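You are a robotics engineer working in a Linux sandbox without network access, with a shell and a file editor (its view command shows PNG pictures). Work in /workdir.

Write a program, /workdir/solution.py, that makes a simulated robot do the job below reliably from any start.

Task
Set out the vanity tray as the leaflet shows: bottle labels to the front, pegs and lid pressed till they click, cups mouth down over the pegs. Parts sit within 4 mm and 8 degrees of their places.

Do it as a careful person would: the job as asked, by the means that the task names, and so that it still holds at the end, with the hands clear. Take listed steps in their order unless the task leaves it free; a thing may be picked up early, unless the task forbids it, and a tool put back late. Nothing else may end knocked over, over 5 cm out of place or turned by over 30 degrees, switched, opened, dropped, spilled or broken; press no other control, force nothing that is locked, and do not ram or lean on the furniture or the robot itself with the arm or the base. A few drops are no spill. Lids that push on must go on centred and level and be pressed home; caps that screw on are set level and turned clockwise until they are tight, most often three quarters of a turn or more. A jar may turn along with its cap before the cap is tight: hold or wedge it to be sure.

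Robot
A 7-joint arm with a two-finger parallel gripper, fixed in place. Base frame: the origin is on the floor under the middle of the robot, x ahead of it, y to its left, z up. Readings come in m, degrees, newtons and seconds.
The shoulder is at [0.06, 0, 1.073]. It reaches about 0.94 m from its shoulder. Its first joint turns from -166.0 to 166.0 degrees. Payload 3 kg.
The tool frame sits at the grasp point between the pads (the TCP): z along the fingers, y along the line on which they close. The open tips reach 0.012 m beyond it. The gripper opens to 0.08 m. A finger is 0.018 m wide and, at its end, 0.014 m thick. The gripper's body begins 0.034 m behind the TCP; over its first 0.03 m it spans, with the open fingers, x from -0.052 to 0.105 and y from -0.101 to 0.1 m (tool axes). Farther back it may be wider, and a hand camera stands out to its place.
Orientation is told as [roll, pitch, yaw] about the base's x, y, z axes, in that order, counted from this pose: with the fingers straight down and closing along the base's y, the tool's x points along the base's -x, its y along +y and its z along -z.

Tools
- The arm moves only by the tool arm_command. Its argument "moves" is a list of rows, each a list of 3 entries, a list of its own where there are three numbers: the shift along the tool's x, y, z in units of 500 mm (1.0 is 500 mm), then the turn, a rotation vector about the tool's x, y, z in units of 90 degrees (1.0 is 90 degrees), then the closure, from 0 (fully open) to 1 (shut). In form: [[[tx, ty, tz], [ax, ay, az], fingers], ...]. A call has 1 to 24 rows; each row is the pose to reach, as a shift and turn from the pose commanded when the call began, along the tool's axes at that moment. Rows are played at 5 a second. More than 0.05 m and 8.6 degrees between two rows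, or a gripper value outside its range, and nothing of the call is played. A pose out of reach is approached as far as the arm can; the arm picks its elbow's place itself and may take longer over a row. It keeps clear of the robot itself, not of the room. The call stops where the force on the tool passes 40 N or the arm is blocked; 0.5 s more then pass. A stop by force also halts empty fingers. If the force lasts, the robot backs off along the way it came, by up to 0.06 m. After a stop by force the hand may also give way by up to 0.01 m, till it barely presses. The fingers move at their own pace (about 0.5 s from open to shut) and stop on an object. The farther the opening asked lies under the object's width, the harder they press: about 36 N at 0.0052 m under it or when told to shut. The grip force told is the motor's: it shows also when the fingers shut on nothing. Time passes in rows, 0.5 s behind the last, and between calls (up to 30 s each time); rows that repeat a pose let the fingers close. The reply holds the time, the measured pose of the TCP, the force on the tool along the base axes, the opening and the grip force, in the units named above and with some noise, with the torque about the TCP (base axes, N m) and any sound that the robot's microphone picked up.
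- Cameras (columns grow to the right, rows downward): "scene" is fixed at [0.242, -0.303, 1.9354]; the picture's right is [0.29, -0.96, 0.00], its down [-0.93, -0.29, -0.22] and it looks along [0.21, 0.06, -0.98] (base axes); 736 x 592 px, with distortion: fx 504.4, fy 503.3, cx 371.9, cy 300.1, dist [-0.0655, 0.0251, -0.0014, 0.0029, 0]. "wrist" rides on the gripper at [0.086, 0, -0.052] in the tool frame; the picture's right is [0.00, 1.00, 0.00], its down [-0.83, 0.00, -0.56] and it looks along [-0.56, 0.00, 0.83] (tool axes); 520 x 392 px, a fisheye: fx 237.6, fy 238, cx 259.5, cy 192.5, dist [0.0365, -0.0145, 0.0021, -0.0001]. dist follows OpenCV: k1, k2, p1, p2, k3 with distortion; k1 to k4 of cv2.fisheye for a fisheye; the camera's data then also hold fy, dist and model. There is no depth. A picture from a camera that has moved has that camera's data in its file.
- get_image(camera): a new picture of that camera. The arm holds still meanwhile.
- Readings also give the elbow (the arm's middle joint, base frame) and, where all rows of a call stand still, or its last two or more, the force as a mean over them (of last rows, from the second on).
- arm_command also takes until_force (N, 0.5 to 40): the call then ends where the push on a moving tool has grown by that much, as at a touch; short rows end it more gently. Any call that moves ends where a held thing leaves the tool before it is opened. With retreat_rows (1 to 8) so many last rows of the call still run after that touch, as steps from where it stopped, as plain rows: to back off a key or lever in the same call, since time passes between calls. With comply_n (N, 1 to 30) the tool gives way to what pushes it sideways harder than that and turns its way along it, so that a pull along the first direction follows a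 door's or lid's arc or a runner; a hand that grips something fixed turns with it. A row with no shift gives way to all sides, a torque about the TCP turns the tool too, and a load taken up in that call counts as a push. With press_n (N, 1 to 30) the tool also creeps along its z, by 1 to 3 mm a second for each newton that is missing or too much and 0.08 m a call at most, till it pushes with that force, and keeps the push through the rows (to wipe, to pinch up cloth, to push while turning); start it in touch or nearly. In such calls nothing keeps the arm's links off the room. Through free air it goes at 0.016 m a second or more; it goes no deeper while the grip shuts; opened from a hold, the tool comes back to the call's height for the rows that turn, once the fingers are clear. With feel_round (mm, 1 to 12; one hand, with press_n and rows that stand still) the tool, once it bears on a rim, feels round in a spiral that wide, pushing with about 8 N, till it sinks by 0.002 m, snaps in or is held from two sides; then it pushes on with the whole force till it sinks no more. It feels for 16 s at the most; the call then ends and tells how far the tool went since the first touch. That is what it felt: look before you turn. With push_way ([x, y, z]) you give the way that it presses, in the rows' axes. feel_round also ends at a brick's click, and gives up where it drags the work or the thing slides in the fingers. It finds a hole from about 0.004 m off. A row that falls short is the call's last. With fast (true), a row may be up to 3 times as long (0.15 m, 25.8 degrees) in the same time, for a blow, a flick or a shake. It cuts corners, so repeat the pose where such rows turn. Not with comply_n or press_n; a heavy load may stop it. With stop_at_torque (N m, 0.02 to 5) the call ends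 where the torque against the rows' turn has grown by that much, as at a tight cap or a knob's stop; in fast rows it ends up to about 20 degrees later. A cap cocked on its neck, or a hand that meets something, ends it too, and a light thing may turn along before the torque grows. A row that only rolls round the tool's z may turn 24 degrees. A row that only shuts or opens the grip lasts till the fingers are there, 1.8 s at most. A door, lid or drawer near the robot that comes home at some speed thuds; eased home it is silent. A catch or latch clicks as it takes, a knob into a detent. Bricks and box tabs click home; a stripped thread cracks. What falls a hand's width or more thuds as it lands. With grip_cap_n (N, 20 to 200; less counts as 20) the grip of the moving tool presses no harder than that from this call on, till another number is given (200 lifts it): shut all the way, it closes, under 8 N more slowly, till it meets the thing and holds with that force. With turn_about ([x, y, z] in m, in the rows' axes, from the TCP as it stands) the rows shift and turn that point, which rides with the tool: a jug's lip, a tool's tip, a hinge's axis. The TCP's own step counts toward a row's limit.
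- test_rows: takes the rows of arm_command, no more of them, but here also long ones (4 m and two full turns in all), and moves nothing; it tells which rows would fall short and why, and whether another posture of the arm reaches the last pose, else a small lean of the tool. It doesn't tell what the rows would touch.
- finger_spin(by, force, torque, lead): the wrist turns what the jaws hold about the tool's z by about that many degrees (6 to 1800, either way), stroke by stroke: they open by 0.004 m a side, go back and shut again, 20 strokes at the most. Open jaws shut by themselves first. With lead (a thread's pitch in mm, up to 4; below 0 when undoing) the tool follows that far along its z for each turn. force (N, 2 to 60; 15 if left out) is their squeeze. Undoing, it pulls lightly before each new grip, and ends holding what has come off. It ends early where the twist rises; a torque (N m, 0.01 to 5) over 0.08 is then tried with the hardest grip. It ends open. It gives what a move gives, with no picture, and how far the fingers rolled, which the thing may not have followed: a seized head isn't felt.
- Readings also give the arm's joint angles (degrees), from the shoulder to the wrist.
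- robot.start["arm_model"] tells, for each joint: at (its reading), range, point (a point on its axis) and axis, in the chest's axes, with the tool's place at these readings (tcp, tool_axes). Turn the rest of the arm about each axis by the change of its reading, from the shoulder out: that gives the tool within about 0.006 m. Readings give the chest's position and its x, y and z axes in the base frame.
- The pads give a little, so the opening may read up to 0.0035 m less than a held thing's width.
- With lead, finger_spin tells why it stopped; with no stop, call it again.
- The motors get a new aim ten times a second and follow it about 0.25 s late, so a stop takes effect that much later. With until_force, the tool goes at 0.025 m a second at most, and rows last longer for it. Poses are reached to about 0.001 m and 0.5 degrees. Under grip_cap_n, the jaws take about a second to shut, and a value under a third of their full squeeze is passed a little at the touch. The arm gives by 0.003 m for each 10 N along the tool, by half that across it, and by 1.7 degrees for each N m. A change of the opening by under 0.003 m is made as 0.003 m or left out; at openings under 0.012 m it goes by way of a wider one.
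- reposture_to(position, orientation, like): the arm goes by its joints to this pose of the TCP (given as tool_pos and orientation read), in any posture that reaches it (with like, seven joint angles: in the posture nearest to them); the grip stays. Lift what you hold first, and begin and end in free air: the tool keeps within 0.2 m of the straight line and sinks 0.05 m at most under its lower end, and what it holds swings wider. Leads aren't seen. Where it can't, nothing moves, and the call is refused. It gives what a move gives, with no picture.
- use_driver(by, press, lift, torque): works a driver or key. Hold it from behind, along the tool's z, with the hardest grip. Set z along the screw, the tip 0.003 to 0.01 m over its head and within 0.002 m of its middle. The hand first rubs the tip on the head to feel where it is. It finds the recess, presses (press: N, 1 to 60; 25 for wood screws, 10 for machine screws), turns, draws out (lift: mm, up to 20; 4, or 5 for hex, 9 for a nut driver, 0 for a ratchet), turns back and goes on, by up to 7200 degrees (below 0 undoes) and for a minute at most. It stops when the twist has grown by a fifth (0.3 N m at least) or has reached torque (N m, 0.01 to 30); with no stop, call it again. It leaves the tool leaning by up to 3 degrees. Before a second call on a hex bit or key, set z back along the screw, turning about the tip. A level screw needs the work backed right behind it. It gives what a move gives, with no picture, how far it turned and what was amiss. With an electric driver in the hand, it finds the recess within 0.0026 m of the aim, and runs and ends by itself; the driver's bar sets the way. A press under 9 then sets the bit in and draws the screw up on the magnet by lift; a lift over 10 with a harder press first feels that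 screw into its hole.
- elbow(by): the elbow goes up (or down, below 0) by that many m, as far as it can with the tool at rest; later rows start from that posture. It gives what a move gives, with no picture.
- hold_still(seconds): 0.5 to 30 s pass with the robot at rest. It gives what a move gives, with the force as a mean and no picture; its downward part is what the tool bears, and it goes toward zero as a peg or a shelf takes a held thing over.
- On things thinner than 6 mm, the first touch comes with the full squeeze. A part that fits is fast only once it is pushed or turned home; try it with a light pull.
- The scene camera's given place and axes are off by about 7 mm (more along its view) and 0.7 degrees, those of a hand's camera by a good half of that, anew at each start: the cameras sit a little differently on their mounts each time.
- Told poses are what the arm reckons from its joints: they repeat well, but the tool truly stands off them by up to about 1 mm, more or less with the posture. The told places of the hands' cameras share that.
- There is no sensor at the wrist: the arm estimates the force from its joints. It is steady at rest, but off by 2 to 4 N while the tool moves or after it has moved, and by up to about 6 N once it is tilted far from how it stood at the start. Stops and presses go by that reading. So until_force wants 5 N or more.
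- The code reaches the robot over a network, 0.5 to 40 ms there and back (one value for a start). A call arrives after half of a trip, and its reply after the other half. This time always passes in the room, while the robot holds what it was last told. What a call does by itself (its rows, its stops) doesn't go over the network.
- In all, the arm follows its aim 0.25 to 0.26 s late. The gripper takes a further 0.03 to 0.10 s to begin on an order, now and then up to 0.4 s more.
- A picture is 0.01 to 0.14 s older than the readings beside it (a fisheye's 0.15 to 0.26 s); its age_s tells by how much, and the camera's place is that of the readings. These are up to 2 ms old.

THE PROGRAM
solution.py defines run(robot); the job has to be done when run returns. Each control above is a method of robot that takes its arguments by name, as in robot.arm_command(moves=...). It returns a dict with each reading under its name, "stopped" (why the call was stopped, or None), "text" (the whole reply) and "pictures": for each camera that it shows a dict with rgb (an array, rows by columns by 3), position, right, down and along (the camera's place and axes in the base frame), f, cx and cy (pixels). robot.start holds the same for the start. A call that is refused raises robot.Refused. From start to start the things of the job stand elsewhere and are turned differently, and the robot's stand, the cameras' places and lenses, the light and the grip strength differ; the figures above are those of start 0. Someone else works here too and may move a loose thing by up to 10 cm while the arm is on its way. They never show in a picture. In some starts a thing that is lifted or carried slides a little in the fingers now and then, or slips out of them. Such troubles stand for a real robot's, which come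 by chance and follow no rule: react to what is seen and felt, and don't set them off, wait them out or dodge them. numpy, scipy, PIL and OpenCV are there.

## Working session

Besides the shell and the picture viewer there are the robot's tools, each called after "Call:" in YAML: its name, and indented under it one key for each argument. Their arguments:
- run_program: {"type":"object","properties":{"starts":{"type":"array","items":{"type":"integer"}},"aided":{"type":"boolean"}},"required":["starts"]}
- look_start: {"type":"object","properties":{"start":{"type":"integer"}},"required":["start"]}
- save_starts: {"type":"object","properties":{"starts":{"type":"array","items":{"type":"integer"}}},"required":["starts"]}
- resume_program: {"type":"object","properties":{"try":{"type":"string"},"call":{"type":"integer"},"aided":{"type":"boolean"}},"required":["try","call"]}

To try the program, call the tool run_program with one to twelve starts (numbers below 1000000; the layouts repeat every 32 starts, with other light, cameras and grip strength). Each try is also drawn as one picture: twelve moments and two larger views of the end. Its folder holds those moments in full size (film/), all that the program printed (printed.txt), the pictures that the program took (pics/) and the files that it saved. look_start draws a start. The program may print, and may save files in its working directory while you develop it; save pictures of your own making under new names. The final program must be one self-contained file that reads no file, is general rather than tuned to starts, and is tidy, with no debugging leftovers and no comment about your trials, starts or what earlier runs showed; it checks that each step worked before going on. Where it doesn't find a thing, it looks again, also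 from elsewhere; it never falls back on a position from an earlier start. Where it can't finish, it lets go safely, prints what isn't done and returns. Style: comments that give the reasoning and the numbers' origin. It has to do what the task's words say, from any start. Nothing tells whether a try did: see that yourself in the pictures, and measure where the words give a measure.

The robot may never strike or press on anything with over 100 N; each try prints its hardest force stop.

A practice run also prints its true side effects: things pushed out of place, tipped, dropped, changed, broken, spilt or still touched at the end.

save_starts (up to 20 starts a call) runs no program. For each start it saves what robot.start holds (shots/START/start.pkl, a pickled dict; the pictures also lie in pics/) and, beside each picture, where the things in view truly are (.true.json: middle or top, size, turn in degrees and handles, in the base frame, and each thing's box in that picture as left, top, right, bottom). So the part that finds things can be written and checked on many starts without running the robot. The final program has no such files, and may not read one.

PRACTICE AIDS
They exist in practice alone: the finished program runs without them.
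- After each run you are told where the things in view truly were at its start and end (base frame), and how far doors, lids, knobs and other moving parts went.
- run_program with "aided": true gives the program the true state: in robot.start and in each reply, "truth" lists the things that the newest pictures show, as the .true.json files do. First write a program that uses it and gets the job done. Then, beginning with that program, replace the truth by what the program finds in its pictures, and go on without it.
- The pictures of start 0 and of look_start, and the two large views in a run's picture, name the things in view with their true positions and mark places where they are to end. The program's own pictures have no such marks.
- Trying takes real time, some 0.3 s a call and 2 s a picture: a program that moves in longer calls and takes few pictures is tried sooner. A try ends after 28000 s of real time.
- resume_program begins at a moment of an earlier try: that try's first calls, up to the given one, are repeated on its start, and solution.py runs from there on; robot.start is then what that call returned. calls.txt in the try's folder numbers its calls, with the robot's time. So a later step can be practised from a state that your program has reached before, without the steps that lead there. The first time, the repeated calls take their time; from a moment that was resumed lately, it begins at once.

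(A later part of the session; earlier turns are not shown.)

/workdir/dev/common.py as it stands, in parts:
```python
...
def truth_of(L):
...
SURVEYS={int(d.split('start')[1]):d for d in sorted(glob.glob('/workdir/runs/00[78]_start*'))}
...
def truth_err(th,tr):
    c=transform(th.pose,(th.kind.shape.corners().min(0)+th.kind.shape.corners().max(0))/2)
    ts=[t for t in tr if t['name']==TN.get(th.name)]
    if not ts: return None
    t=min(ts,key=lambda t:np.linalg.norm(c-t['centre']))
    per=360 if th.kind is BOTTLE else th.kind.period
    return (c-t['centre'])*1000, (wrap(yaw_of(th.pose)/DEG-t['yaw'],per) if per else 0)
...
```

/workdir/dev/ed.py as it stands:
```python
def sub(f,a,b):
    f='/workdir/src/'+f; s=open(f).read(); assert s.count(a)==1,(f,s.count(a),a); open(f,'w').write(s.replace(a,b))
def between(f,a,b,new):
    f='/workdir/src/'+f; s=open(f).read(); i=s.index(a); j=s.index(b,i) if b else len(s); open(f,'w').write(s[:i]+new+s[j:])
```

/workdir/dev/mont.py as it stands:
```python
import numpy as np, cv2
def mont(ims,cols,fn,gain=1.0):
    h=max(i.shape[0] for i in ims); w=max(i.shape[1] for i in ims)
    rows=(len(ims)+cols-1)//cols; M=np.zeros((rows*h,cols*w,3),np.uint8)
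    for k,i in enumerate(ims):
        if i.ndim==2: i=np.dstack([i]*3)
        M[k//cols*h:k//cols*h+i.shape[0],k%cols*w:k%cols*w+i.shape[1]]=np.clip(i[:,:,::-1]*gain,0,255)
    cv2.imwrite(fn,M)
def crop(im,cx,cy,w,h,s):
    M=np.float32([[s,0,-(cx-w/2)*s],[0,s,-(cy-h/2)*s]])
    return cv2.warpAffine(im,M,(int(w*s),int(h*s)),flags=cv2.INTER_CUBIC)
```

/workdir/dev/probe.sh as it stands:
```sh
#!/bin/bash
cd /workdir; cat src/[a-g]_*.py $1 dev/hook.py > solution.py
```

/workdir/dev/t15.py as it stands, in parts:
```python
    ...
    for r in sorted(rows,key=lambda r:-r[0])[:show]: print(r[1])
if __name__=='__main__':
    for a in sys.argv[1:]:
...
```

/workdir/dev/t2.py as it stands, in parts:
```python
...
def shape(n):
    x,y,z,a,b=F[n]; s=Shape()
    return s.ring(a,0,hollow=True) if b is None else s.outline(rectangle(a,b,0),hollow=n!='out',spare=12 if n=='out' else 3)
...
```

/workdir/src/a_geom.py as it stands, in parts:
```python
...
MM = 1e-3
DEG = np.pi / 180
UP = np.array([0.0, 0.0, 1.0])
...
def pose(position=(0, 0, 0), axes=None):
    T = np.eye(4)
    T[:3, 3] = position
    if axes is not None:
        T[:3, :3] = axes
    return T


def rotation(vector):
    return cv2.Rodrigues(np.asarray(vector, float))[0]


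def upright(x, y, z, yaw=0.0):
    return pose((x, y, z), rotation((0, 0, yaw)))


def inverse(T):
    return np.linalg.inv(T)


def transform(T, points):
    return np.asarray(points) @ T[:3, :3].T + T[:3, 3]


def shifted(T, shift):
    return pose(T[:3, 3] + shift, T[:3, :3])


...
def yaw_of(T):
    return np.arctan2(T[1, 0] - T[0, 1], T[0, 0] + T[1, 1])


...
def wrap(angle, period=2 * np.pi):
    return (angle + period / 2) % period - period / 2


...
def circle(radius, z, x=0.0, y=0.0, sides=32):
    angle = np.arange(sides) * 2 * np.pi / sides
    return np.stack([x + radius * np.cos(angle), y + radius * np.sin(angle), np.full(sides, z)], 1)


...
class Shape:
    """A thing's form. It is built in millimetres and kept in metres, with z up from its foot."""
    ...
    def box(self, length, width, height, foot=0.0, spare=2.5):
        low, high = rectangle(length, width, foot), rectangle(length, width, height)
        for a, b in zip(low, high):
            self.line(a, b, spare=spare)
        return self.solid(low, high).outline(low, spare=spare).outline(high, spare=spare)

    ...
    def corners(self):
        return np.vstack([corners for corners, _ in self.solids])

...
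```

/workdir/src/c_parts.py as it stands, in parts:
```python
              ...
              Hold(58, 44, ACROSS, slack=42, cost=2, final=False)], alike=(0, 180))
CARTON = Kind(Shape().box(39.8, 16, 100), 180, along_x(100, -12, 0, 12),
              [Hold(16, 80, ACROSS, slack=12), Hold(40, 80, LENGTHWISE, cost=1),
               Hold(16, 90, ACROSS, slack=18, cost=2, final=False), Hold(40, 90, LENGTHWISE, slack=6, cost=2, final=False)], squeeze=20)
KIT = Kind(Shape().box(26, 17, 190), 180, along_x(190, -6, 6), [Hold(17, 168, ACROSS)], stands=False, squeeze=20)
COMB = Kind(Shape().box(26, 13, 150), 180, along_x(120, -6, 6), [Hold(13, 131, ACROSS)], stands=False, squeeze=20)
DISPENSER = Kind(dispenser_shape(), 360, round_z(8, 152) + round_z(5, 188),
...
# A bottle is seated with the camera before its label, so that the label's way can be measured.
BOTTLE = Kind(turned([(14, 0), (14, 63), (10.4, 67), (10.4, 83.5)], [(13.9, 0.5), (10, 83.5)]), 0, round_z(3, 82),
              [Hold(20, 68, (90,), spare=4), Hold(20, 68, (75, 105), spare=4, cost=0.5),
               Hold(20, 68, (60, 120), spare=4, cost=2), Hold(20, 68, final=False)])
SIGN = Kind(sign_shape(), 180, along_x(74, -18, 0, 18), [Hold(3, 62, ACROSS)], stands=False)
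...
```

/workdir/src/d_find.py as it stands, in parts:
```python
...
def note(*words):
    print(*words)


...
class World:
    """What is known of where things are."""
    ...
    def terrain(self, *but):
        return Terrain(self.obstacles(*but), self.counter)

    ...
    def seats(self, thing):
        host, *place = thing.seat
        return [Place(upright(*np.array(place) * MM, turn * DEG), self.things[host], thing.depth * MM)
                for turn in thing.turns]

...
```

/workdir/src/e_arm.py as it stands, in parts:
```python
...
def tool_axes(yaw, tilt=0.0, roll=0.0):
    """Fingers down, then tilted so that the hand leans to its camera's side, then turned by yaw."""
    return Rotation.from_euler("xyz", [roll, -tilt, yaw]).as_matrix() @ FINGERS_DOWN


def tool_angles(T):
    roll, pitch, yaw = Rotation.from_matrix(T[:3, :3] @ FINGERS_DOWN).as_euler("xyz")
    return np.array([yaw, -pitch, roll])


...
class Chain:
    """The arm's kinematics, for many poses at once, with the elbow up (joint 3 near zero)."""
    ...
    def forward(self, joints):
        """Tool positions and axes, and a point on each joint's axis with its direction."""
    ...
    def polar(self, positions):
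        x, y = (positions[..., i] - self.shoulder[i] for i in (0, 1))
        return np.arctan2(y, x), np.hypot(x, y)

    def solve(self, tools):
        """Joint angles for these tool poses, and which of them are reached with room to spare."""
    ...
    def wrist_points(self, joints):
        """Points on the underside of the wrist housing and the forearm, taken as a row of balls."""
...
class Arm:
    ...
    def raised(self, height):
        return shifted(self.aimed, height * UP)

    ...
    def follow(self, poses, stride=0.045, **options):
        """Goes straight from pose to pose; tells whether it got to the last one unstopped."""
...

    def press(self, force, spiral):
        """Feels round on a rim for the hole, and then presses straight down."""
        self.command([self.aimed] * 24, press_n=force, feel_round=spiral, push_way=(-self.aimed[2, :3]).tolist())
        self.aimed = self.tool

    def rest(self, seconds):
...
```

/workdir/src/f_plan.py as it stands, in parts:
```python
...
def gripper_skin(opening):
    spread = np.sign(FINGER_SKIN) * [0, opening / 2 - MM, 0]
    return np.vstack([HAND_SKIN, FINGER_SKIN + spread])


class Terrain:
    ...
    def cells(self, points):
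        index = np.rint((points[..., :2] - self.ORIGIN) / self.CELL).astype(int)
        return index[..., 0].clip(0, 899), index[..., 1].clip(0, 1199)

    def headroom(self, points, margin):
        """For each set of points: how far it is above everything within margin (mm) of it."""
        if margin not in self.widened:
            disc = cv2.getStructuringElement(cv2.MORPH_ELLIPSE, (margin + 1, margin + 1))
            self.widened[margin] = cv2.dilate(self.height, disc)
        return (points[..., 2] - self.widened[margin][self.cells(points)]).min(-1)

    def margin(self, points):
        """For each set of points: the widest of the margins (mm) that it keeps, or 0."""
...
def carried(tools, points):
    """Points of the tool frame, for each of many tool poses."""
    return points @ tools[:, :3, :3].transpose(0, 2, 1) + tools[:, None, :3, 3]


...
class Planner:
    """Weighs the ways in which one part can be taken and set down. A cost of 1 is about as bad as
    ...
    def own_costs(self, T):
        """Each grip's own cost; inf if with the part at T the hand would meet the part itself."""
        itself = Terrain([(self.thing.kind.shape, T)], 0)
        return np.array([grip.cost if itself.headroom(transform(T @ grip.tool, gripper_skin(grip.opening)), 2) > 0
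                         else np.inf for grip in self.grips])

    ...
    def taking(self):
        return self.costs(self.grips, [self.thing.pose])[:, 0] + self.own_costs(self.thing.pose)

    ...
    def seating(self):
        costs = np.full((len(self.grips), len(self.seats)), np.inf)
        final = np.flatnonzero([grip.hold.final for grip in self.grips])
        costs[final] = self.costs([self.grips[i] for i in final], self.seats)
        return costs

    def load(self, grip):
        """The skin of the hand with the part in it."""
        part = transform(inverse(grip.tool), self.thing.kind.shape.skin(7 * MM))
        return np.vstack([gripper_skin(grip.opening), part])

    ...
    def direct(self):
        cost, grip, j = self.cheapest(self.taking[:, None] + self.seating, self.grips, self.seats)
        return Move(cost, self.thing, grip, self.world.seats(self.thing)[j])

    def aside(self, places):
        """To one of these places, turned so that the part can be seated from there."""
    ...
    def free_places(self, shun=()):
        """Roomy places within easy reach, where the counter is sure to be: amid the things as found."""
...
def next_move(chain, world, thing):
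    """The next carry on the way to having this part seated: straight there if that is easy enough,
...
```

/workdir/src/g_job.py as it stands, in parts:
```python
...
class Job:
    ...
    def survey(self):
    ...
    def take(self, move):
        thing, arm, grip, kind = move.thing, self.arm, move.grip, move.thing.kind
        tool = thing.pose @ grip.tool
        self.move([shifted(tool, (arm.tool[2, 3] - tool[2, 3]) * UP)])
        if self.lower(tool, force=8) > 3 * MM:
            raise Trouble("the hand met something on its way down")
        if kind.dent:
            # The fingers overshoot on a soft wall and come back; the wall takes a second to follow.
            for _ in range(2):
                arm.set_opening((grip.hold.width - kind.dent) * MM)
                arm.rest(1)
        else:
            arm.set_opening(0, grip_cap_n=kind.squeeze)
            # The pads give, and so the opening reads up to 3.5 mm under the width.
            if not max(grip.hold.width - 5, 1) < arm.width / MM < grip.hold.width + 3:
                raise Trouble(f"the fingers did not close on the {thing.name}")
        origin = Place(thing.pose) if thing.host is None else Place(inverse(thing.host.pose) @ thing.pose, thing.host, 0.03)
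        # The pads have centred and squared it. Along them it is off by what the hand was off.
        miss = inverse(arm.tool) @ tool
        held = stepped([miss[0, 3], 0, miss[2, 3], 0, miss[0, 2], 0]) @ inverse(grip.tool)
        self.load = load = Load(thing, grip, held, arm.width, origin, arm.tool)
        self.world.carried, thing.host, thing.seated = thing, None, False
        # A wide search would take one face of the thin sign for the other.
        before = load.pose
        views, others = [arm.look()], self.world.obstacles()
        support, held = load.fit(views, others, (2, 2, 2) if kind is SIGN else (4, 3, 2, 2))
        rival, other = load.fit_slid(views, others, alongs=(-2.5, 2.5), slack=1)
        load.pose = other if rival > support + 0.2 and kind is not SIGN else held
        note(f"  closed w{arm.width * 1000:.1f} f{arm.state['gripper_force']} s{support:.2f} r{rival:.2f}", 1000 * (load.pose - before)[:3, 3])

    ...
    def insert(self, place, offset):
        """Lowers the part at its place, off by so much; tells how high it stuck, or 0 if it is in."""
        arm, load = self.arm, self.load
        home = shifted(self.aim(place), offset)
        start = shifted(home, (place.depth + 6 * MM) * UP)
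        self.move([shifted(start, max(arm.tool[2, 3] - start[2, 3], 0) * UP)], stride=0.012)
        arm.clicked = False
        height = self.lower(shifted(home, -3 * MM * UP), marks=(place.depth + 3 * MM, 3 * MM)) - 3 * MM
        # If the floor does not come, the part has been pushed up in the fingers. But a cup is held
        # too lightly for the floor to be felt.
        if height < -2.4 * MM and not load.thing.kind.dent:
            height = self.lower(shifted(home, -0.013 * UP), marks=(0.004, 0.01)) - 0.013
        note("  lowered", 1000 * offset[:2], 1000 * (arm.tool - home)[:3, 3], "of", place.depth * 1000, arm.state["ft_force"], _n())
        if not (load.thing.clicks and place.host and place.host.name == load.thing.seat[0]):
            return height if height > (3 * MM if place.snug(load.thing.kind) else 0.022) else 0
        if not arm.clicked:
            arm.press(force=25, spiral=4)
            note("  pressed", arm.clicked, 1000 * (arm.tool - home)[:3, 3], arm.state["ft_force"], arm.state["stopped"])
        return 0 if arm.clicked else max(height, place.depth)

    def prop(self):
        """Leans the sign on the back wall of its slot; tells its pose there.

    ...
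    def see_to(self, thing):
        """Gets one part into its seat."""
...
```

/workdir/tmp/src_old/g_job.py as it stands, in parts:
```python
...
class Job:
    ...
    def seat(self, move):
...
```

```bash
cd /workdir && cat > tmp/e.py <<'E'
exec(open('dev/ed.py').read())
sub('c_parts.py','Shape().box(39.8, 16, 100)','Shape().box(39.8, 16, 100, foot=1.5)')
sub('c_parts.py','Shape().box(26, 17, 190)','Shape().box(26, 17, 190, foot=1.5)')
sub('c_parts.py','Shape().box(26, 13, 150)','Shape().box(26, 13, 150, foot=1.5)')
sub('c_parts.py','[(13.9, 0.5), (10, 83.5)]','[(13.9, 1.5), (10, 83.5)]')
E
python3 tmp/e.py
cat > tmp/p_feel.py <<'E'
_ins = Job.insert
_OFF = {"left peg": (2.5, 0, 0), "lid": (0, 3.5, 0)}
def _ins2(self, place, offset):
    off = np.array(_OFF.pop(self.load.thing.name, (0, 0, 0))) * MM
    return _ins(self, place, offset + rotation(tool_angles(self.arm.tool)[0] * UP) @ off)
Job.insert = _ins2
def run(robot):
    j = Job(robot); j.survey()
    for n in ("left peg", "right peg", "jar", "lid"): j.see_to(j.world.things[n])
E
bash dev/probe.sh tmp/p_feel.py
```

```text
(no output)
```

Call:
run_program:
  starts: [33,6]
  aided: true

```text
start 33: the program ran to its end; ended at 236 s after 124 calls; force stops 0; side effects: none; picture: runs/023_start33/film.png
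truly, at the start (base frame, m): hand wash dispenser middle [0.344, 0.558, 0.835], turned -9.0 degrees; amenity caddy middle [0.27, 0.489, 0.771], turned -42.0 degrees; shower cap carton middle [0.132, 0.677, 0.79], turned 161.0 degrees; cotton bud carton middle [0.104, 0.593, 0.79], turned -55.0 degrees; teal dental kit middle [0.312, 0.711, 0.84], turned 47.0 degrees; comb carton middle [0.285, 0.682, 0.82], turned 47.0 degrees; orange dental kit middle [0.262, 0.657, 0.84], turned 47.0 degrees; welcome sign middle [0.153, 0.536, 0.785], turned 47.0 degrees; rinse cup middle [0.743, 0.099, 0.782], turned -3.0 degrees; rinse cup middle [0.797, 0.195, 0.782], turned -46.0 degrees; shampoo miniature middle [0.563, 0.098, 0.781], turned 45.0 degrees; conditioner miniature middle [0.412, 0.278, 0.781], turned -165.0 degrees; shower gel miniature middle [0.535, 0.187, 0.781], turned -167.0 degrees; body lotion miniature middle [0.313, 0.264, 0.781], turned -136.0 degrees; china soap dish middle [0.327, 0.368, 0.751], turned -27.0 degrees; lavender soap middle [0.511, 0.673, 0.75], turned -41.0 degrees
truly, at the end (base frame, m): hand wash dispenser middle [0.344, 0.558, 0.835], turned -9.0 degrees; amenity caddy middle [0.27, 0.489, 0.771], turned -42.0 degrees; shower cap carton middle [0.132, 0.677, 0.79], turned 161.0 degrees; cotton bud carton middle [0.104, 0.593, 0.79], turned -55.0 degrees; teal dental kit middle [0.312, 0.711, 0.84], turned 47.0 degrees; comb carton middle [0.285, 0.682, 0.82], turned 47.0 degrees; orange dental kit middle [0.262, 0.657, 0.84], turned 47.0 degrees; welcome sign middle [0.153, 0.536, 0.785], turned 47.0 degrees; rinse cup middle [0.743, 0.099, 0.782], turned -3.0 degrees; rinse cup middle [0.797, 0.195, 0.782], turned -46.0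 degrees; shampoo miniature middle [0.563, 0.098, 0.781], turned 45.0 degrees; conditioner miniature middle [0.412, 0.278, 0.781], turned -165.0 degrees; shower gel miniature middle [0.535, 0.187, 0.781], turned -167.0 degrees; body lotion miniature middle [0.313, 0.264, 0.781], turned -136.0 degrees; china soap dish middle [0.327, 0.368, 0.751], turned -27.0 degrees; lavender soap middle [0.511, 0.673, 0.75], turned -41.0 degrees

start 6: the program ran to its end; ended at 249 s after 126 calls; force stops 0; side effects: none; picture: runs/023_start6/film.png
truly, at the start (base frame, m): hand wash dispenser middle [0.209, 0.524, 0.835], turned 159.0 degrees; amenity caddy middle [0.621, 0.478, 0.771], turned 34.0 degrees; shower cap carton middle [0.497, 0.456, 0.79], turned -4.0 degrees; cotton bud carton middle [0.446, 0.627, 0.79], turned -138.0 degrees; teal dental kit middle [0.36, 0.516, 0.84], turned 45.0 degrees; comb carton middle [0.332, 0.488, 0.82], turned 45.0 degrees; orange dental kit middle [0.308, 0.464, 0.84], turned 45.0 degrees; welcome sign middle [0.194, 0.348, 0.785], turned 45.0 degrees; rinse cup middle [0.785, -0.066, 0.782], turned -47.0 degrees; rinse cup middle [0.885, 0.006, 0.782], turned 91.0 degrees; shampoo miniature middle [0.775, -0.206, 0.781], turned 108.0 degrees; conditioner miniature middle [0.302, 0.136, 0.781], turned -29.0 degrees; shower gel miniature middle [0.499, -0.027, 0.781], turned -147.0 degrees; body lotion miniature middle [0.602, -0.182, 0.781], turned 53.0 degrees; china soap dish middle [0.287, 0.282, 0.751], turned 129.0 degrees; lavender soap middle [0.45, 0.069, 0.75], turned -125.0 degrees
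truly, at the end (base frame, m): hand wash dispenser middle [0.209, 0.524, 0.835], turned 159.0 degrees; amenity caddy middle [0.621, 0.478, 0.771], turned 34.0 degrees; shower cap carton middle [0.497, 0.456, 0.79], turned -4.0 degrees; cotton bud carton middle [0.446, 0.627, 0.79], turned -138.0 degrees; teal dental kit middle [0.36, 0.516, 0.84], turned 45.0 degrees; comb carton middle [0.332, 0.488, 0.82], turned 45.0 degrees; orange dental kit middle [0.308, 0.464, 0.84], turned 45.0 degrees; welcome sign middle [0.194, 0.348, 0.785], turned 45.0 degrees; rinse cup middle [0.785, -0.066, 0.782], turned -47.0 degrees; rinse cup middle [0.885, 0.006, 0.782], turned 91.0 degrees; shampoo miniature middle [0.775, -0.206, 0.781], turned 108.0 degrees; shower gel miniature middle [0.499, -0.027, 0.781], turned -147.0 degrees; body lotion miniature middle [0.602, -0.182, 0.781], turned 53.0 degrees; china soap dish middle [0.287, 0.282, 0.751], turned 129.0 degrees; lavender soap middle [0.45, 0.069, 0.75], turned -125.0 degrees; cotton pad jar middle [0.648, 0.194, 0.777], turned -23.0 degrees
```

```bash
cd /workdir && cut -c1-260 runs/023_start33/notes.txt runs/023_start6/notes.txt; python3 - <<'E'
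import pickle
L=pickle.load(open('runs/023_start33/log.pkl','rb'))
for i,(n,kw,o) in enumerate(L['calls']):
    if 'feel_round' in kw:
        print(i+1,L['calls'][i-1][2]['clock'],o['text'][:150].replace('\n','|'),o['text'][-330:]); 
        for j in (1,2): print('   ',L['calls'][i+j][2]['tool_pos'],L['calls'][i+j][2]['ft_force'])
E
```

```text
calibrated 0.974 [-0.9 -0.5 -0.5]
calibrated 0.976 [ 0.   0.  -0.1]
left peg seat cost 0.2 w 16 [180.  -0.] call 31
  latest 0.55
  hover 0.50 [ 0.8  0.3 -0.1] -0.0
  closed w15.1 f27.2 s0.86 r0.66 [-0.6 -0.2 -0.9]
  gauge 0.83 [-0.  -0.2 -0.1] slid 0.83 [ 0.1 -0.2 -0.2] 45
  host 0.91 tray [0.  1.  0.3]
  lowered [-1.8  1.8] [-0.   0.3  5.3] of 6.0 [-1.9, 0.9, -1.7] 48
   HEARD snap call 49
  pressed True [ 1.8  0.4 -0.5] [-0.8, -1.9, -0.1] stopped in row 24: it sank and bears again, or is held from two sides; the commanded pose is now the measured one
  after 0.59 rival 0.00 [-0.2  0.7  0.1] 1.7
right peg seat cost 0.0 w 16 [30. -0.] call 52
  latest 0.40
  hover 0.41 [-0.  -0.9  0. ] -0.0
  closed w15.3 f27.2 s0.76 r0.76 [-0.5 -0.2 -0.6]
  gauge 0.81 [ 0.3  0.1 -0. ] slid 0.81 [0.5 0.  0. ] 67
  host 0.87 tray [ 1.  -0.4  0.1]
  lowered [0. 0.] [ 0.6 -0.1  3.5] of 6.0 [0.8, 0.3, 0.9] 72
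  pressed False [ 4.  -2.1 -1.3] [-1.5, 0.2, 8.9] None
  gauge 0.59 [0.2 0.1 0.2] slid 0.61 [-2.7 -0.   4.6] 78
  refit 0.59 turned 0.65 [-0.2  0.1 -0.3] 2
  host 0.83 tray [ 0.  -0.2 -0.2]
  lowered [0. 0.] [-0.2 -0.2  1.9] of 6.0 [-3.0, -1.1, 1.1] 81
   HEARD snap call 82
  pressed True [ 4.3 -1.2 -4. ] [-0.7, 1.1, 4.9] stopped in row 24: it sank and bears again, or is held from two sides; the commanded pose is now the measured one
  after 0.30 rival 0.00 [ 0.5  0.1 -0. ] 0.2
jar seat cost 0.0 w 48 [ 0. -0.] call 85
  latest 0.50
  hover 0.51 [ 0.9 -0.1 -0.3] 0.0
  closed w47.5 f26.5 s0.68 r0.73 [-0.9 -0.  -0.6]
  gauge 0.85 [ 0.1 -0.4 -0.2] slid 0.85 [-0.3 -0.4  0.7] 98
  host 0.84 tray [-0.3 -0.4 -0.4]
  lowered [0. 0.] [0.3 0.  1. ] of 10.0 [-2.1, -0.8, -1.7] 101
  after 0.50 rival 0.14 [ 0.6 -0.2  0. ] 0.0
lid seat cost 0.0 w 16 [45. -0.] call 104
  latest 0.50
  hover 0.62 [-0.2 -0.4  0.3] 0.0
  closed w14.9 f26.7 s0.74 r0.30 [-0.2 -0.  -0. ]
  gauge 0.60 [ 0.  -0.1  0. ] slid 0.59 [ 0.1 -0.1  0. ] 117
  host 0.82 tray [-0.1  0.6  0.5]
  host 0.32 jar [0.1 1.2 0.2]
  lowered [0.  3.5] [ 0.3 -0.   6.5] of 7.5 [1.1, 1.0, 1.0] 120
   HEARD snap call 121
  pressed True [-0.8 -4.1 -0.8] [0.2, -0.2, 0.4] stopped in row 24: it sank and bears again, or is held from two sides; the commanded pose is now the measured one
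  after 0.44 rival 0.26 [ 0.3 -0.2  0.5] 0.0
calibrated 0.989 [-0.8 -0.7  0.4]
calibrated 0.99 [ 0.  0. -0.]
left peg seat cost 2.5 w 16 [120.  24.] call 31
  latest 0.73
  hover 0.51 [-1.5 -0.1 -0.2] 0.0
  closed w15.0 f39.4 s0.65 r0.82 [-0.5 -0.2 -0.4]
  gauge 0.66 [ 0.  -0.1 -0.2] slid 0.76 [ 1.4 -0.  -2. ] 44
  host 0.90 tray [-0.1  0.6  0.8]
  lowered [0.6 2.4] [0.3 0.1 4.7] of 6.0 [-2.3, 1.0, 1.7] 47
   HEARD snap call 48
  pressed True [-0.3 -3.7 -1.2] [-1.7, 3.3, 1.8] stopped in row 24: it sank and bears again, or is held from two sides; the commanded pose is now the measured one
  after 0.68 rival 0.00 [0.8 0.1 0.1] 0.7
right peg seat cost 1.5 w 16 [90. 24.] call 51
  latest 0.72
  hover 0.49 [ 0.  -0.3 -0.2] 0.0
  closed w15.0 f39.9 s0.70 r0.95 [-2.2 -0.2 -0.8]
  gauge 0.99 [ 0.2  0.  -0.1] slid 0.99 [ 0.3  0.  -0.2] 65
  host 0.89 tray [ 0.5 -1.   0.2]
  lowered [0. 0.] [-0.  -0.2  4.5] of 6.0 [-0.7, 3.4, 4.1] 68
  pressed False [-3.  -0.3  0.2] [-1.5, 0.5, 9.9] None
  gauge 0.73 [-0.8 -0.5 -0.7] slid 0.74 [-0.9 -0.5 -0.7] 74
  refit 0.73 turned 0.88 [-4.  -0.6  0.2] 3
  host 0.82 tray [-0.1  0.1  0.2]
  lowered [0. 0.] [0.6 0.5 2.7] of 6.0 [3.7, 5.3, -0.2] 78
  pressed False [1.5 1.9 1.4] [-2.4, -4.2, 8.4] None
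  lowered [-1. -1.] [-0.6 -0.8  4.7] of 6.0 [0.9, 2.7, 0.0] 83
   HEARD snap call 84
  pressed True [ 3.4  2.7 -1. ] [-1.0, 2.2, 1.1] stopped in row 24: it sank and bears again, or is held from two sides; the commanded pose is now the measured one
  after 0.63 rival 0.00 [0.3 0.2 0. ] 0.5
jar seat cost 0.0 w 48 [ 0. -0.] call 87
  latest 0.57
  hover 0.48 [ 0.8 -0.5 -0.3] 0.0
  closed w47.0 f40.1 s0.60 r0.59 [-0.5  0.1 -0.1]
  gauge 0.82 [-0.1  0.1 -0.1] slid 0.77 [-0.9 -0.   1.6] 100
  host 0.82 tray [ 0.4  0.1 -1.2]
  lowered [0. 0.] [-0.2 -0.2  0.5] of 10.0 [-1.1, 0.2, 0.7] 103
  after 0.57 rival 0.16 [-0.4 -0.9  0. ] 0.0
lid seat cost 0.3 w 16 [45. -8.] call 106
  latest 0.57
  hover 0.63 [-0.7  0.6  0.1] 0.0
  closed w14.7 f40.3 s0.74 r0.52 [-0.5 -0.  -0.6]
  gauge 0.77 [ 0.1 -0.  -0.2] slid 0.79 [ 0.2 -0.  -0.3] 119
  host 0.80 tray [-0.   0.4  0.4]
  host 0.36 jar [-0.1  0.4 -0.1]
  lowered [0.  3.5] [0.9 0.1 7.5] of 7.5 [-0.8, 1.2, 0.7] 122
   HEARD snap call 123
  pressed True [-1.7 -2.6  1. ] [-1.1, 0.7, 0.3] stopped in row 24: it sank and bears again, or is held from two sides; the commanded pose is now the measured one
  after 0.40 rival 0.26 [-0.5  0.8  0.1] 0.0
49 95.9 clock: 101.4|tool_pos: [0.663, 0.3219, 0.7969]|orientation: [0.7, -0.1, 134.7]|ft_force: [-0.8, -1.9, -0.1]|mean force: [-2.32, -1.22, 8.5]|moment: [0 bout the tool's z of: [250.0, -130.0]
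the tool went since the first touch: [0.0014, 0.0002, -0.0059]
chest position: [0.0002, 0.0001, 1.073]
chest axes: [[1.0, 0.0, 0.0], [0.0, 1.0, 0.0], [0.0, 0.0, 1.0]]
heard: snap
stopped in row 24: it sank and bears again, or is held from two sides; the commanded pose is now the measured one
    [0.6637, 0.3227, 0.7967] [-1.8, -0.2, -0.1]
    [0.6637, 0.3222, 0.8356] [0.5, 1.5, 0.3]
73 137.1 clock: 154.2|tool_pos: [0.7241, 0.2606, 0.7952]|orientation: [0.3, -0.1, -17.1]|ft_force: [-1.5, 0.2, 8.9]|mean force: [-1.41, -0.36, 7.49]|moment: [0 7.3
joint angles: [23.5, 49.8, -2.6, 85.2, 3.1, 44.8, 36.7]
elbow: [0.3309, 0.1138, 1.214]
joints allow a turn about the tool's z of: [100.0, -270.0]
the tool went since the first touch: [0.0036, -0.0019, -0.0046]
chest position: [-0.0001, -0.0, 1.073]
chest axes: [[1.0, 0.0, 0.0002], [0.0, 1.0, 0.0001], [-0.0002, -0.0001, 1.0]]
    [0.7231, 0.2598, 0.8032] [-0.8, -2.1, -3.2]
    [0.7198, 0.2623, 0.8532] [-2.2, -0.4, -1.8]
82 164.0 clock: 172.1|tool_pos: [0.7249, 0.2615, 0.7925]|orientation: [0.1, -0.2, -15.2]|ft_force: [-0.7, 1.1, 4.9]|mean force: [-1.9, -0.21, 8.72]|moment: [-0 he tool's z of: [100.0, -270.0]
the tool went since the first touch: [0.0044, -0.0012, -0.0059]
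chest position: [-0.0, 0.0001, 1.073]
chest axes: [[1.0, 0.0, 0.0001], [0.0, 1.0, 0.0], [-0.0001, 0.0, 1.0]]
heard: snap
stopped in row 24: it sank and bears again, or is held from two sides; the commanded pose is now the measured one
    [0.7255, 0.2621, 0.7919] [-1.2, -0.4, -1.0]
    [0.7253, 0.2616, 0.8349] [-1.4, 0.5, -1.0]
121 227.6 clock: 233.8|tool_pos: [0.6132, 0.3706, 0.8234]|orientation: [0.2, -0.1, -0.4]|ft_force: [0.2, -0.2, 0.4]|mean force: [-1.17, -0.55, 8.56]|moment: [-0 l's z of: [110.0, -270.0]
the tool went since the first touch: [-0.0014, -0.0044, -0.0074]
chest position: [-0.0, -0.0, 1.073]
chest axes: [[1.0, 0.0, 0.0001], [0.0, 1.0, 0.0001], [-0.0001, -0.0001, 1.0]]
heard: snap
stopped in row 24: it sank and bears again, or is held from two sides; the commanded pose is now the measured one
    [0.6139, 0.3712, 0.8224] [-0.1, 0.0, -0.5]
    [0.6136, 0.371, 0.8552] [-1.5, 1.3, -1.9]
```

```bash
cd /workdir && cat > tmp/e.py <<'E'
exec(open('dev/ed.py').read())
sub('g_job.py','''        if not arm.clicked:
            arm.press(force=25, spiral=4)
''','''        if not arm.clicked:
            # The arm gives by some millimetres for each 10 N, so it is sent well past the seat.
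            arm.follow([arm.raised(-0.022)], stride=1.1 * MM, until_force=22)
            note("  pushed", arm.clicked, 1000 * (arm.tool - home)[:3, 3], arm.state["ft_force"])
        if not arm.clicked:
            arm.feel_round(force=25, spiral=5)
''')
sub('e_arm.py','def press(self, force, spiral)','def feel_round(self, force, spiral)')
sub('e_arm.py','''(-self.aimed[2, :3]).tolist())
        self.aimed = self.tool
''','''(-self.aimed[2, :3]).tolist())
''')
sub('g_job.py','rival > support + 0.2 and kind is not SIGN','rival > support + 0.15 and kind is not SIGN')
E
python3 tmp/e.py; cat dev/t14.py; cat dev/t13.py; ls shots; python3 -c "
import json;t=json.load(open('/workdir/shots/12/pics/000_scene.true.json'));print(type(t), str(t)[:900])"
```

```text
exec(open('/workdir/dev/common.py').read())
for n in map(int,sys.argv[1:]):
    poses,counter,start=pickle.load(open(f'tmp/world{n}.pkl','rb')); t0=time.time()
    W=World(); W.counter=counter; ch=Chain(start); out=[]
    tr=truth_of(pickle.load(open(SURVEYS[n]+'/log.pkl','rb')))
    for k,T in poses.items():
        th=W.things[k]; th.pose=T
        if th.kind is BOTTLE: th.pose=T@upright(0,0,0,-truth_err(th,tr)[1]*DEG)
    W.extent=Delaunay([t.pose[:2,3] for t in W.things.values()])
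    for th in W.things.values():
        if not th.seat: continue
        for k in range(5):
            m=next_move(ch,W,th)
            if m.grip is None: out.append('%s NONE'%th.name); th.pose=W.seat(th,0); break
            if m.spot is not None:
                out.append('[%s: %s aside %.1f t%.0f]'%(th.name,m.thing.name,m.cost,tool_angles(m.grip.tool)[1]/DEG)); m.thing.pose=m.spot; continue
            if m.cost>6.6 or k: out.append('%s %.1f t%.0f'%(th.name,m.cost,tool_angles(m.grip.tool)[1]/DEG))
            th.pose=W.seat(th,m.turn); break
        th.seated=True
    print(n,'%.0fs'%(time.time()-t0),'; '.join(out))
exec(open('/workdir/dev/common.py').read())
for n in map(int,sys.argv[1:]):
    L,V=load_run(SURVEYS[n],0,14); tr=truth_of(L); t0=time.time()
    N=[]; note=lambda *w:N.append(w)
    W=World(); W.tray.pose=L['tray']; W.counter=L['counter']; W.take_stock(V)
    bad=[]
    for th in W.things.values():
        if th.pose is None: bad.append(th.name+' MISSING'); continue
        e=truth_err(th,tr)
        if e and (np.linalg.norm(e[0][:2])>3.5 or abs(e[1])>5 or th.name=='conditioner') and 'peg' not in th.name: bad.append('%s %.0fmm %.0fdeg %.1f'%(th.name,np.linalg.norm(e[0][:2]),e[1],getattr(th,'lead',0)))
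    print(n,'%.0fs'%(time.time()-t0),bad,'low:',[(w[1],float('%.2f'%w[2])) for w in N if w[2]<0.36])
    pickle.dump(({k:t.pose for k,t in W.things.items()},W.counter,L['start']),open(f'tmp/world{n}.pkl','wb'))
0
1
10
11
12
13
14
15
16
17
18
19
2
20
21
3
4
5
6
7
8
9
<class 'dict'> {'time_s': 0.0, 'things': [{'name': 'hand wash dispenser', 'centre': [0.259, 0.673, 0.835], 'size': [0.058, 0.066, 0.191], 'yaw': -162.0, 'tilt': 0, 'foot_top_z': [0.74, 0.931], 'box': [258, 131, 289, 195]}, {'name': 'amenity caddy', 'centre': [0.443, 0.506, 0.771], 'size': [0.1, 0.058, 0.062], 'yaw': 48.0, 'tilt': 0, 'foot_top_z': [0.74, 0.802], 'box': [319, 212, 357, 260]}, {'name': 'shower cap carton', 'centre': [0.268, 0.431, 0.79], 'size': [0.04, 0.016, 0.1], 'yaw': 46.0, 'tilt': 0, 'foot_top_z': [0.74, 0.84]}, {'name': 'cotton bud carton', 'centre': [0.661, 0.567, 0.79], 'size': [0.04, 0.016, 0.1], 'yaw': 155.0, 'tilt': 0, 'foot_top_z': [0.74, 0.84], 'box': [411, 201, 431, 232]}, {'name': 'teal dental kit', 'centre': [0.493, 0.695, 0.84], 'size': [0.026, 0.017, 0.19], 'yaw': 49.0, 'tilt': 0, 'foot_top_z': [0.745, 0.935], 'box': [352, 132, 366, 181]}, {'name': 'comb carton', 'centre
```

```bash
cd /workdir && cat > dev/t14.py <<'E'
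exec(open('/workdir/dev/common.py').read())
def world_of(n):
    poses,counter,start=pickle.load(open(f'tmp/world{n}.pkl','rb'))
    W=World(); W.counter=counter; ch=Chain(start)
    tr=truth_of(pickle.load(open(SURVEYS[n]+'/log.pkl','rb')))
    for k,T in poses.items():
        th=W.things[k]; th.pose=T
        if th.kind is BOTTLE: th.pose=T@upright(0,0,0,-truth_err(th,tr)[1]*DEG)
    W.extent=Delaunay([t.pose[:2,3] for t in W.things.values()])
    return W,ch
def plan_all(W,ch,until=None):
    out=[]
    for th in W.things.values():
        if not th.seat: continue
        if th.name==until: break
        for k in range(5):
            m=next_move(ch,W,th)
            if m.grip is None: out.append('%s NONE'%th.name); th.pose=W.seats(th)[0].pose; break
            if m.place.host is None:
                out.append('[%s: %s aside %.1f t%.0f]'%(th.name,m.thing.name,m.cost,tool_angles(m.grip.tool)[1]/DEG)); m.thing.pose=m.place.pose; continue
            if m.cost>6.6 or k: out.append('%s %.1f t%.0f'%(th.name,m.cost,tool_angles(m.grip.tool)[1]/DEG))
            th.pose=m.place.pose; break
        th.seated=True
    return out
if __name__=='__main__' and len(sys.argv)>1:
  for n in map(int,sys.argv[1:]):
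    t0=time.time(); W,ch=world_of(n); out=plan_all(W,ch)
    print(n,'%.0fs'%(time.time()-t0),'r=%.2f'%ch.polar(W.tray.pose[:3,3])[1],'; '.join(out).replace('aside','a'))
E
python3 dev/t14.py 0 1 2 3 4 5 > tmp/o1 & python3 dev/t14.py 6 7 8 9 10 11 > tmp/o2; wait; cat tmp/o1 tmp/o2
```

```text
0 10s r=0.55 
1 12s r=0.62 [caddy: caddy a 9.4 t-48]; caddy 0.0 t-0
2 40s r=0.64 [right peg: right cup a 0.0 t-0]; right peg 9.0 t-48
3 11s r=0.49 comb 6.8 t-40; soap NONE; body lotion 8.1 t40
4 9s r=0.60 [soap: soap a 4.2 t-24]; soap 1.8 t16
5 9s r=0.60 [soap: soap a 4.0 t-24]; soap 1.8 t16
6 11s r=0.57 conditioner 7.8 t16
7 14s r=0.69 caddy NONE; [pink carton: pink carton a 5.7 t-16]; pink carton 0.3 t-0; [soap: soap a 5.9 t-24]; soap 1.8 t16
8 12s r=0.54 [caddy: caddy a 7.4 t32]; caddy 0.0 t-0; soap 8.0 t16
9 11s r=0.57 [pink carton: pink carton a 10.7 t32]; pink carton 0.3 t-0
10 12s r=0.62 [soap: soap a 2.1 t-8]; soap 1.8 t16
11 14s r=0.55 [soap: conditioner a 1.0 t-16]; [soap: soap a 6.1 t-8]; soap 2.0 t16
```

```bash
cd /workdir && cat > tmp/a.py <<'E'
import sys; sys.argv=sys.argv[:1]
exec(open('/workdir/dev/t14.py').read())
np.set_printoptions(precision=2)
for n,name in((3,'soap'),(7,'caddy')):
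    W,ch=world_of(n); plan_all(W,ch,name); th=W.things[name]; P=Planner(ch,W,th)
    print(n,name,'polar',np.array(ch.polar(th.pose[:3,3])),'seat',np.array(ch.polar(P.seats[0][:3,3])),'taking',P.taking.min(),'seating',P.seating.min())
    for T,lab in [(th.pose,'take')]+[(s,'seat') for s in P.seats[:1]]:
        print(lab)
        for hold in th.kind.holds[:2]:
          for yaw in hold.yaws:
            row=[]
            for tilt in sorted(hold.tilts):
                g=[g for g in P.grips if g.hold is hold and abs(tool_angles(g.tool)[1]/DEG-tilt)<1 and abs(wrap(tool_angles(g.tool)[0]/DEG-yaw,360))<1]
                tools=np.array([T@x.tool for x in g]); m=P.terrain.margin(carried(tools,gripper_skin(g[0].opening))); j,ok=ch.solve(tools); wr=P.terrain.headroom(ch.wrist_points(j),8)
                own=P.own_costs(T)[[P.grips.index(x) for x in g]]
                k=np.argmax(m+100*ok)
                row.append('%d:%d%s%s%s'%(tilt,m[k],'' if ok[k] else 'R','W' if wr[k]<0.004 else '','' if np.isfinite(own[k]) else 'O'))
            print('  ',hold.width,hold.tips,yaw,' '.join(row))
    if n==7: print({k:np.round([*(transform(inverse(th.pose),t.pose[:3,3])[:2])],2).tolist() for k,t in W.things.items() if np.linalg.norm(t.pose[:3,3]-th.pose[:3,3])<0.25}, 'yaw rel bearing',(yaw_of(th.pose)-ch.polar(th.pose[:3,3])[0])/DEG)
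    print(np.degrees(ch.low).round(),np.degrees(ch.high).round())
E
python3 tmp/a.py
```

```text
3 soap polar [-0.5   0.26] seat [-0.09  0.4 ] taking 5.748485386299882 seating 3.6184000362224253
take
   54 9.5 90 -56:0 -48:0 -40:0 -32:0 -24:0 -16:0 -8:0 0:4R 8:8 16:14 24:14 32:0 40:0 48:0 56:0
   54 9.5 270 -56:14 -48:14 -40:14 -32:14 -24:14 -16:14 -8:8 0:4R 8:0 16:0 24:0 32:0 40:0 48:0 56:0
   34 9.5 0 -56:0 -48:0 -40:0 -32:0 -24:2 -16:0 -8:8R 0:8R 8:14R 16:24R 24:24R 32:0R 40:0R 48:0R 56:0R
   34 9.5 180 -56:24R -48:24R -40:24R -32:24R -24:14R -16:8R -8:8R 0:4R 8:4R 16:0 24:0 32:0 40:0 48:0 56:0
seat
   54 9.5 90 -56:0W -48:0W -40:0 -32:0 -24:0 -16:0 -8:0 0:4 8:8 16:14 24:24R 32:24R 40:24R 48:0R 56:0R
   54 9.5 270 -56:0R -48:0R -40:0R -32:0R -24:0R -16:0 -8:0 0:0 8:0 16:0 24:0 32:0 40:0 48:0W 56:0W
   34 9.5 0 -56:0 -48:0 -40:0 -32:0 -24:0 -16:0 -8:0 0:0 8:0R 16:0R 24:0R 32:0R 40:0R 48:0R 56:0
   34 9.5 180 -56:0 -48:0 -40:0 -32:0 -24:0 -16:0 -8:0 0:0 8:0 16:0 24:0 32:0 40:0 48:0 56:0
[-164.  -99. -164.    6. -164.  -33. -209.] [164.  99. 164. 174. 164. 179. 119.]
7 caddy polar [0.87 0.85] seat [0.6  0.72] taking inf seating 0.0
take
   58 44 0 -56:24RO -48:24RO -40:24R -32:24R -24:24R -16:24R -8:24RW 0:2RW 8:0RW 16:2RW 24:2RW 32:2W 40:0W 48:0WO 56:0WO
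   58 44 180 -56:0WO -48:0WO -40:0W -32:0W -24:24RW -16:24RW -8:24RW 0:24RW 8:24RW 16:24R 24:24R 32:24R 40:24R 48:0RO 56:0RO
   58 52 0 -56:24R -48:24R -40:24R -32:24R -24:24R -16:24R -8:24R 0:2RW 8:4RW 16:2RW 24:2RW 32:2W 40:0W 48:0W 56:0W
   58 52 180 -56:0W -48:0W -40:0W -32:0W -24:24RW -16:24RW -8:24RW 0:24RW 8:24R 16:24R 24:24R 32:24R 40:24R 48:24R 56:0R
seat
   58 44 0 -56:0O -48:8O -40:14O -32:24 -24:24 -16:24 -8:24 0:24 8:24 16:24 24:24 32:24R 40:24RW 48:0RWO 56:0RWO
   58 44 180 -56:24WO -48:24WO -40:24W -32:24 -24:24 -16:24 -8:24 0:24 8:14 16:0 24:0 32:0 40:0 48:0O 56:0O
   58 52 0 -56:0 -48:14O -40:24 -32:24 -24:24 -16:24 -8:24 0:24 8:24 16:24 24:24 32:24R 40:24RW 48:0RW 56:0RW
   58 52 180 -56:24W -48:24W -40:24W -32:24 -24:24 -16:24 -8:24 0:24 8:24 16:0 24:0 32:0 40:0 48:0 56:0
{'caddy': [0.0, 0.0], 'pink carton': [-0.1, 0.04], 'orange kit': [-0.21, -0.1], 'comb': [-0.19, -0.07], 'teal kit': [-0.17, -0.04], 'dispenser': [-0.14, -0.2]} yaw rel bearing -60.72151245842731
[-164.  -99. -164.    6. -164.  -33. -209.] [164.  99. 164. 174. 164. 179. 119.]
```

```bash
cd /workdir && cat > tmp/a.py <<'E'
import sys; sys.argv=sys.argv[:1]
exec(open('/workdir/dev/t14.py').read())
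np.set_printoptions(precision=2)
W,ch=world_of(7); plan_all(W,ch,'caddy'); th=W.things['caddy']; P=Planner(ch,W,th)
H=((P.terrain.height-0.74)/0.28*200+40).clip(0,255).astype(np.uint8); im=np.dstack([H]*3)
g=[g for g in P.grips if g.hold is th.kind.holds[1] and abs(tool_angles(g.tool)[1]/DEG-32)<1 and abs(wrap(tool_angles(g.tool)[0]/DEG,360))<1]
for x in g[:1]:
    T=th.pose@x.tool; j,ok=ch.solve(T[None]); print(np.degrees(j),ok)
    for pts,c in((ch.wrist_points(j)[0],(0,255,0)),(transform(T,gripper_skin(x.opening))[::5],(255,128,0))):
        i,k=P.terrain.cells(pts); P.terrain.headroom(pts[None],8); bad=pts[:,2]-P.terrain.widened[8][i,k]<0.004
        for a,b,e in zip(i,k,bad): cv2.circle(im,(int(b),int(a)),1,(0,0,255) if e else c,-1)
i,k=P.terrain.cells(ch.shoulder); cv2.circle(im,(int(k),int(i)),8,(255,0,255),-1)
i,k=P.terrain.cells(transform(th.pose,th.kind.shape.corners()[:4])); cv2.polylines(im,[np.int32(np.c_[k,i])],True,(0,255,255))
cv2.imwrite('tmp/o.png',cv2.resize(im[200:750,550:1100][::-1,::-1],None,fx=1.5,fy=1.5))
W,ch=world_of(3); plan_all(W,ch,'soap'); th=W.things['soap']; P=Planner(ch,W,th)
c=P.taking[:,None]+P.seating; i,j=np.unravel_index(c.argmin(),c.shape); print(c.min())
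s=th.pose@P.grips[i].tool
for dz in (0,.02,.04,.06,.1): jj,ok=ch.solve(shifted(s,dz*UP)[None]); print(dz,np.degrees(jj),ok)
jj,ok=ch.solve((P.seats[j]@P.grips[i].tool)[None]); print(np.degrees(jj),ok)
for dz in (.02,.06,.1,.15): jj,ok=ch.solve(shifted(P.seats[j]@P.grips[i].tool,dz*UP)[None]); print(dz,np.degrees(jj),ok)
print(P.direct().cost,P.aside(P.free_places()).cost)
E
python3 tmp/a.py
```

```text
[[ 56.03  83.91  -3.83  30.   -29.54  60.1   79.42]] [False]
9.855509837664258
0 [[ -24.24   11.77    1.87  165.64   88.56   15.48 -170.5 ]] [ True]
0.02 [[ -23.26    5.59    0.59  169.14   79.03   16.11 -160.85]] [ True]
0.04 [[ -23.5    -1.05   -0.34  172.57   67.75   17.22 -150.3 ]] [False]
0.06 [[ -25.3    -8.05   -0.72  175.6    55.47   19.37 -139.62]] [False]
0.1 [[ -30.72  -21.88   -0.42  179.02   35.82   27.8  -123.59]] [False]
[[ -8.98  18.38   1.94 162.43  -4.77 -16.72  -2.44]] [ True]
0.02 [[ -9.85  13.46   2.2  163.69  -7.18 -13.08  -0.53]] [ True]
0.06 [[-30.76   4.    20.59 165.2  -16.91  -4.91   6.68]] [ True]
0.1 [[ -2.57  -6.1   -0.32 166.33  11.33   3.87 -14.06]] [ True]
0.15 [[ -4.53 -16.89  -0.07 166.02   4.81  14.98  -9.04]] [ True]
inf inf
```

View /workdir/tmp/o.png

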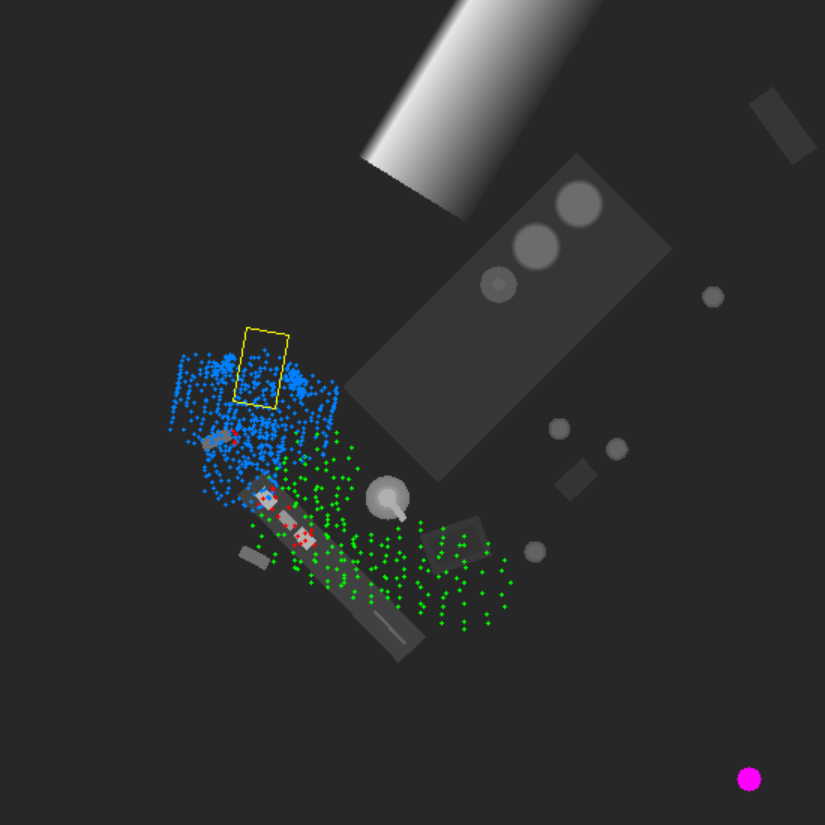

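```bash
cd /workdir && cat > tmp/a.py <<'E'
import sys; sys.argv=sys.argv[:1]
exec(open('/workdir/dev/t14.py').read())
np.set_printoptions(precision=0)
W,ch=world_of(7); plan_all(W,ch,'caddy'); th=W.things['caddy']; P=Planner(ch,W,th,[W.things['pink carton']])
for lab,y,tips,xs,roll in (('across',0,52,(20,42),0),('wall',-26,52,(23,),0),('wall',26,52,(31,),0),('roll',0,50,(20,40),8),('roll',0,50,(20,40),-8)):
  for yaw in (0,180):
   for x in xs:
    row=[]
    for tilt in np.arange(0,41,8)*(1 if yaw==0 else -1):
        t=tilt*DEG; z=tips+12*np.cos(t)+9*abs(np.sin(t))
        T=th.pose@upright(-x*MM,y*MM,z*MM,yaw*DEG)@pose((0,0,0),tool_axes(0,t,roll*DEG))
        j,ok=ch.solve(T[None]); short=np.linalg.norm(ch.forward(j)[0][0]-T[:3,3])
        row.append('%d:%s%.0f w%.0f m%d'%(tilt,'j' if ok[0] else 'R',j[0,3]/DEG if ok[0] else short*1000,1000*P.terrain.headroom(ch.wrist_points(j),8)[0],P.terrain.margin(carried(T[None],gripper_skin(0.07 if not y else 0.011)))[0]))
    print(lab,y,roll,yaw,x,' | '.join(row))
E
python3 tmp/a.py
```

```text
across 0 0 0 20 0:R107 w-41 m24 | 8:R87 w-46 m14 | 16:R65 w-52 m8 | 24:R39 w-57 m8 | 32:j34 w-59 m4 | 40:j41 w-79 m0
across 0 0 0 42 0:R89 w-32 m8 | 8:R66 w-34 m4 | 16:R36 w-34 m2 | 24:j38 w-30 m2 | 32:j45 w-50 m0 | 40:j48 w-69 m0
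across 0 0 180 20 0:R107 w-41 m24 | -8:R86 w-46 m24 | -16:R65 w-52 m24 | -24:R38 w-57 m24 | -32:j35 w-59 m8 | -40:j41 w-79 m0
across 0 0 180 42 0:R89 w-32 m24 | -8:R66 w-34 m24 | -16:R36 w-34 m24 | -24:j38 w-30 m8 | -32:j45 w-50 m0 | -40:j48 w-69 m0
wall -26 0 0 23 0:R59 w-14 m14 | 8:j30 w9 m8 | 16:j47 w-10 m2 | 24:j53 w-36 m0 | 32:j57 w-55 m0 | 40:j59 w-66 m0
wall -26 0 180 23 0:R59 w-14 m24 | -8:j31 w9 m24 | -16:j47 w-10 m24 | -24:j53 w-36 m14 | -32:j57 w-55 m0 | -40:j59 w-66 m0
wall 26 0 0 31 0:R134 w-54 m24 | 8:R119 w-63 m24 | 16:R104 w-74 m24 | 24:R91 w-88 m14 | 32:R80 w-103 m8 | 40:R72 w-120 m0
wall 26 0 180 31 0:R134 w-54 m24 | -8:R119 w-63 m24 | -16:R104 w-74 m24 | -24:R91 w-87 m14 | -32:R80 w-103 m8 | -40:R72 w-120 m0
roll 0 8 0 20 0:R64 w-25 m24 | 8:R22 w-16 m8 | 16:j44 w-22 m2 | 24:j51 w-49 m0 | 32:j54 w-63 m0 | 40:j56 w-80 m0
roll 0 8 0 40 0:R33 w-6 m4 | 8:j43 w-1 m0 | 16:j51 w-28 m0 | 24:j56 w-49 m0 | 32:j59 w-68 m0 | 40:j60 w-78 m0
roll 0 8 180 20 0:R141 w-56 m24 | -8:R126 w-64 m24 | -16:R112 w-75 m24 | -24:R99 w-94 m24 | -32:R88 w-104 m14 | -40:R79 w-121 m4
roll 0 8 180 40 0:R129 w-50 m24 | -8:R113 w-58 m24 | -16:R98 w-67 m24 | -24:R84 w-80 m8 | -32:R72 w-94 m0 | -40:R62 w-91 m0
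roll 0 -8 0 20 0:R141 w-56 m24 | 8:R126 w-64 m24 | 16:R112 w-75 m14 | 24:R99 w-94 m14 | 32:R88 w-104 m14 | 40:R79 w-121 m4
roll 0 -8 0 40 0:R129 w-51 m14 | 8:R113 w-58 m8 | 16:R98 w-68 m8 | 24:R84 w-80 m8 | 32:R72 w-94 m0 | 40:R62 w-92 m0
roll 0 -8 180 20 0:R64 w-25 m24 | -8:R21 w-15 m24 | -16:j44 w-22 m24 | -24:j51 w-49 m24 | -32:j54 w-63 m0 | -40:j56 w-80 m0
roll 0 -8 180 40 0:R33 w-6 m24 | -8:j43 w-1 m24 | -16:j52 w-28 m24 | -24:j56 w-49 m4 | -32:j59 w-68 m0 | -40:j60 w-78 m0
```

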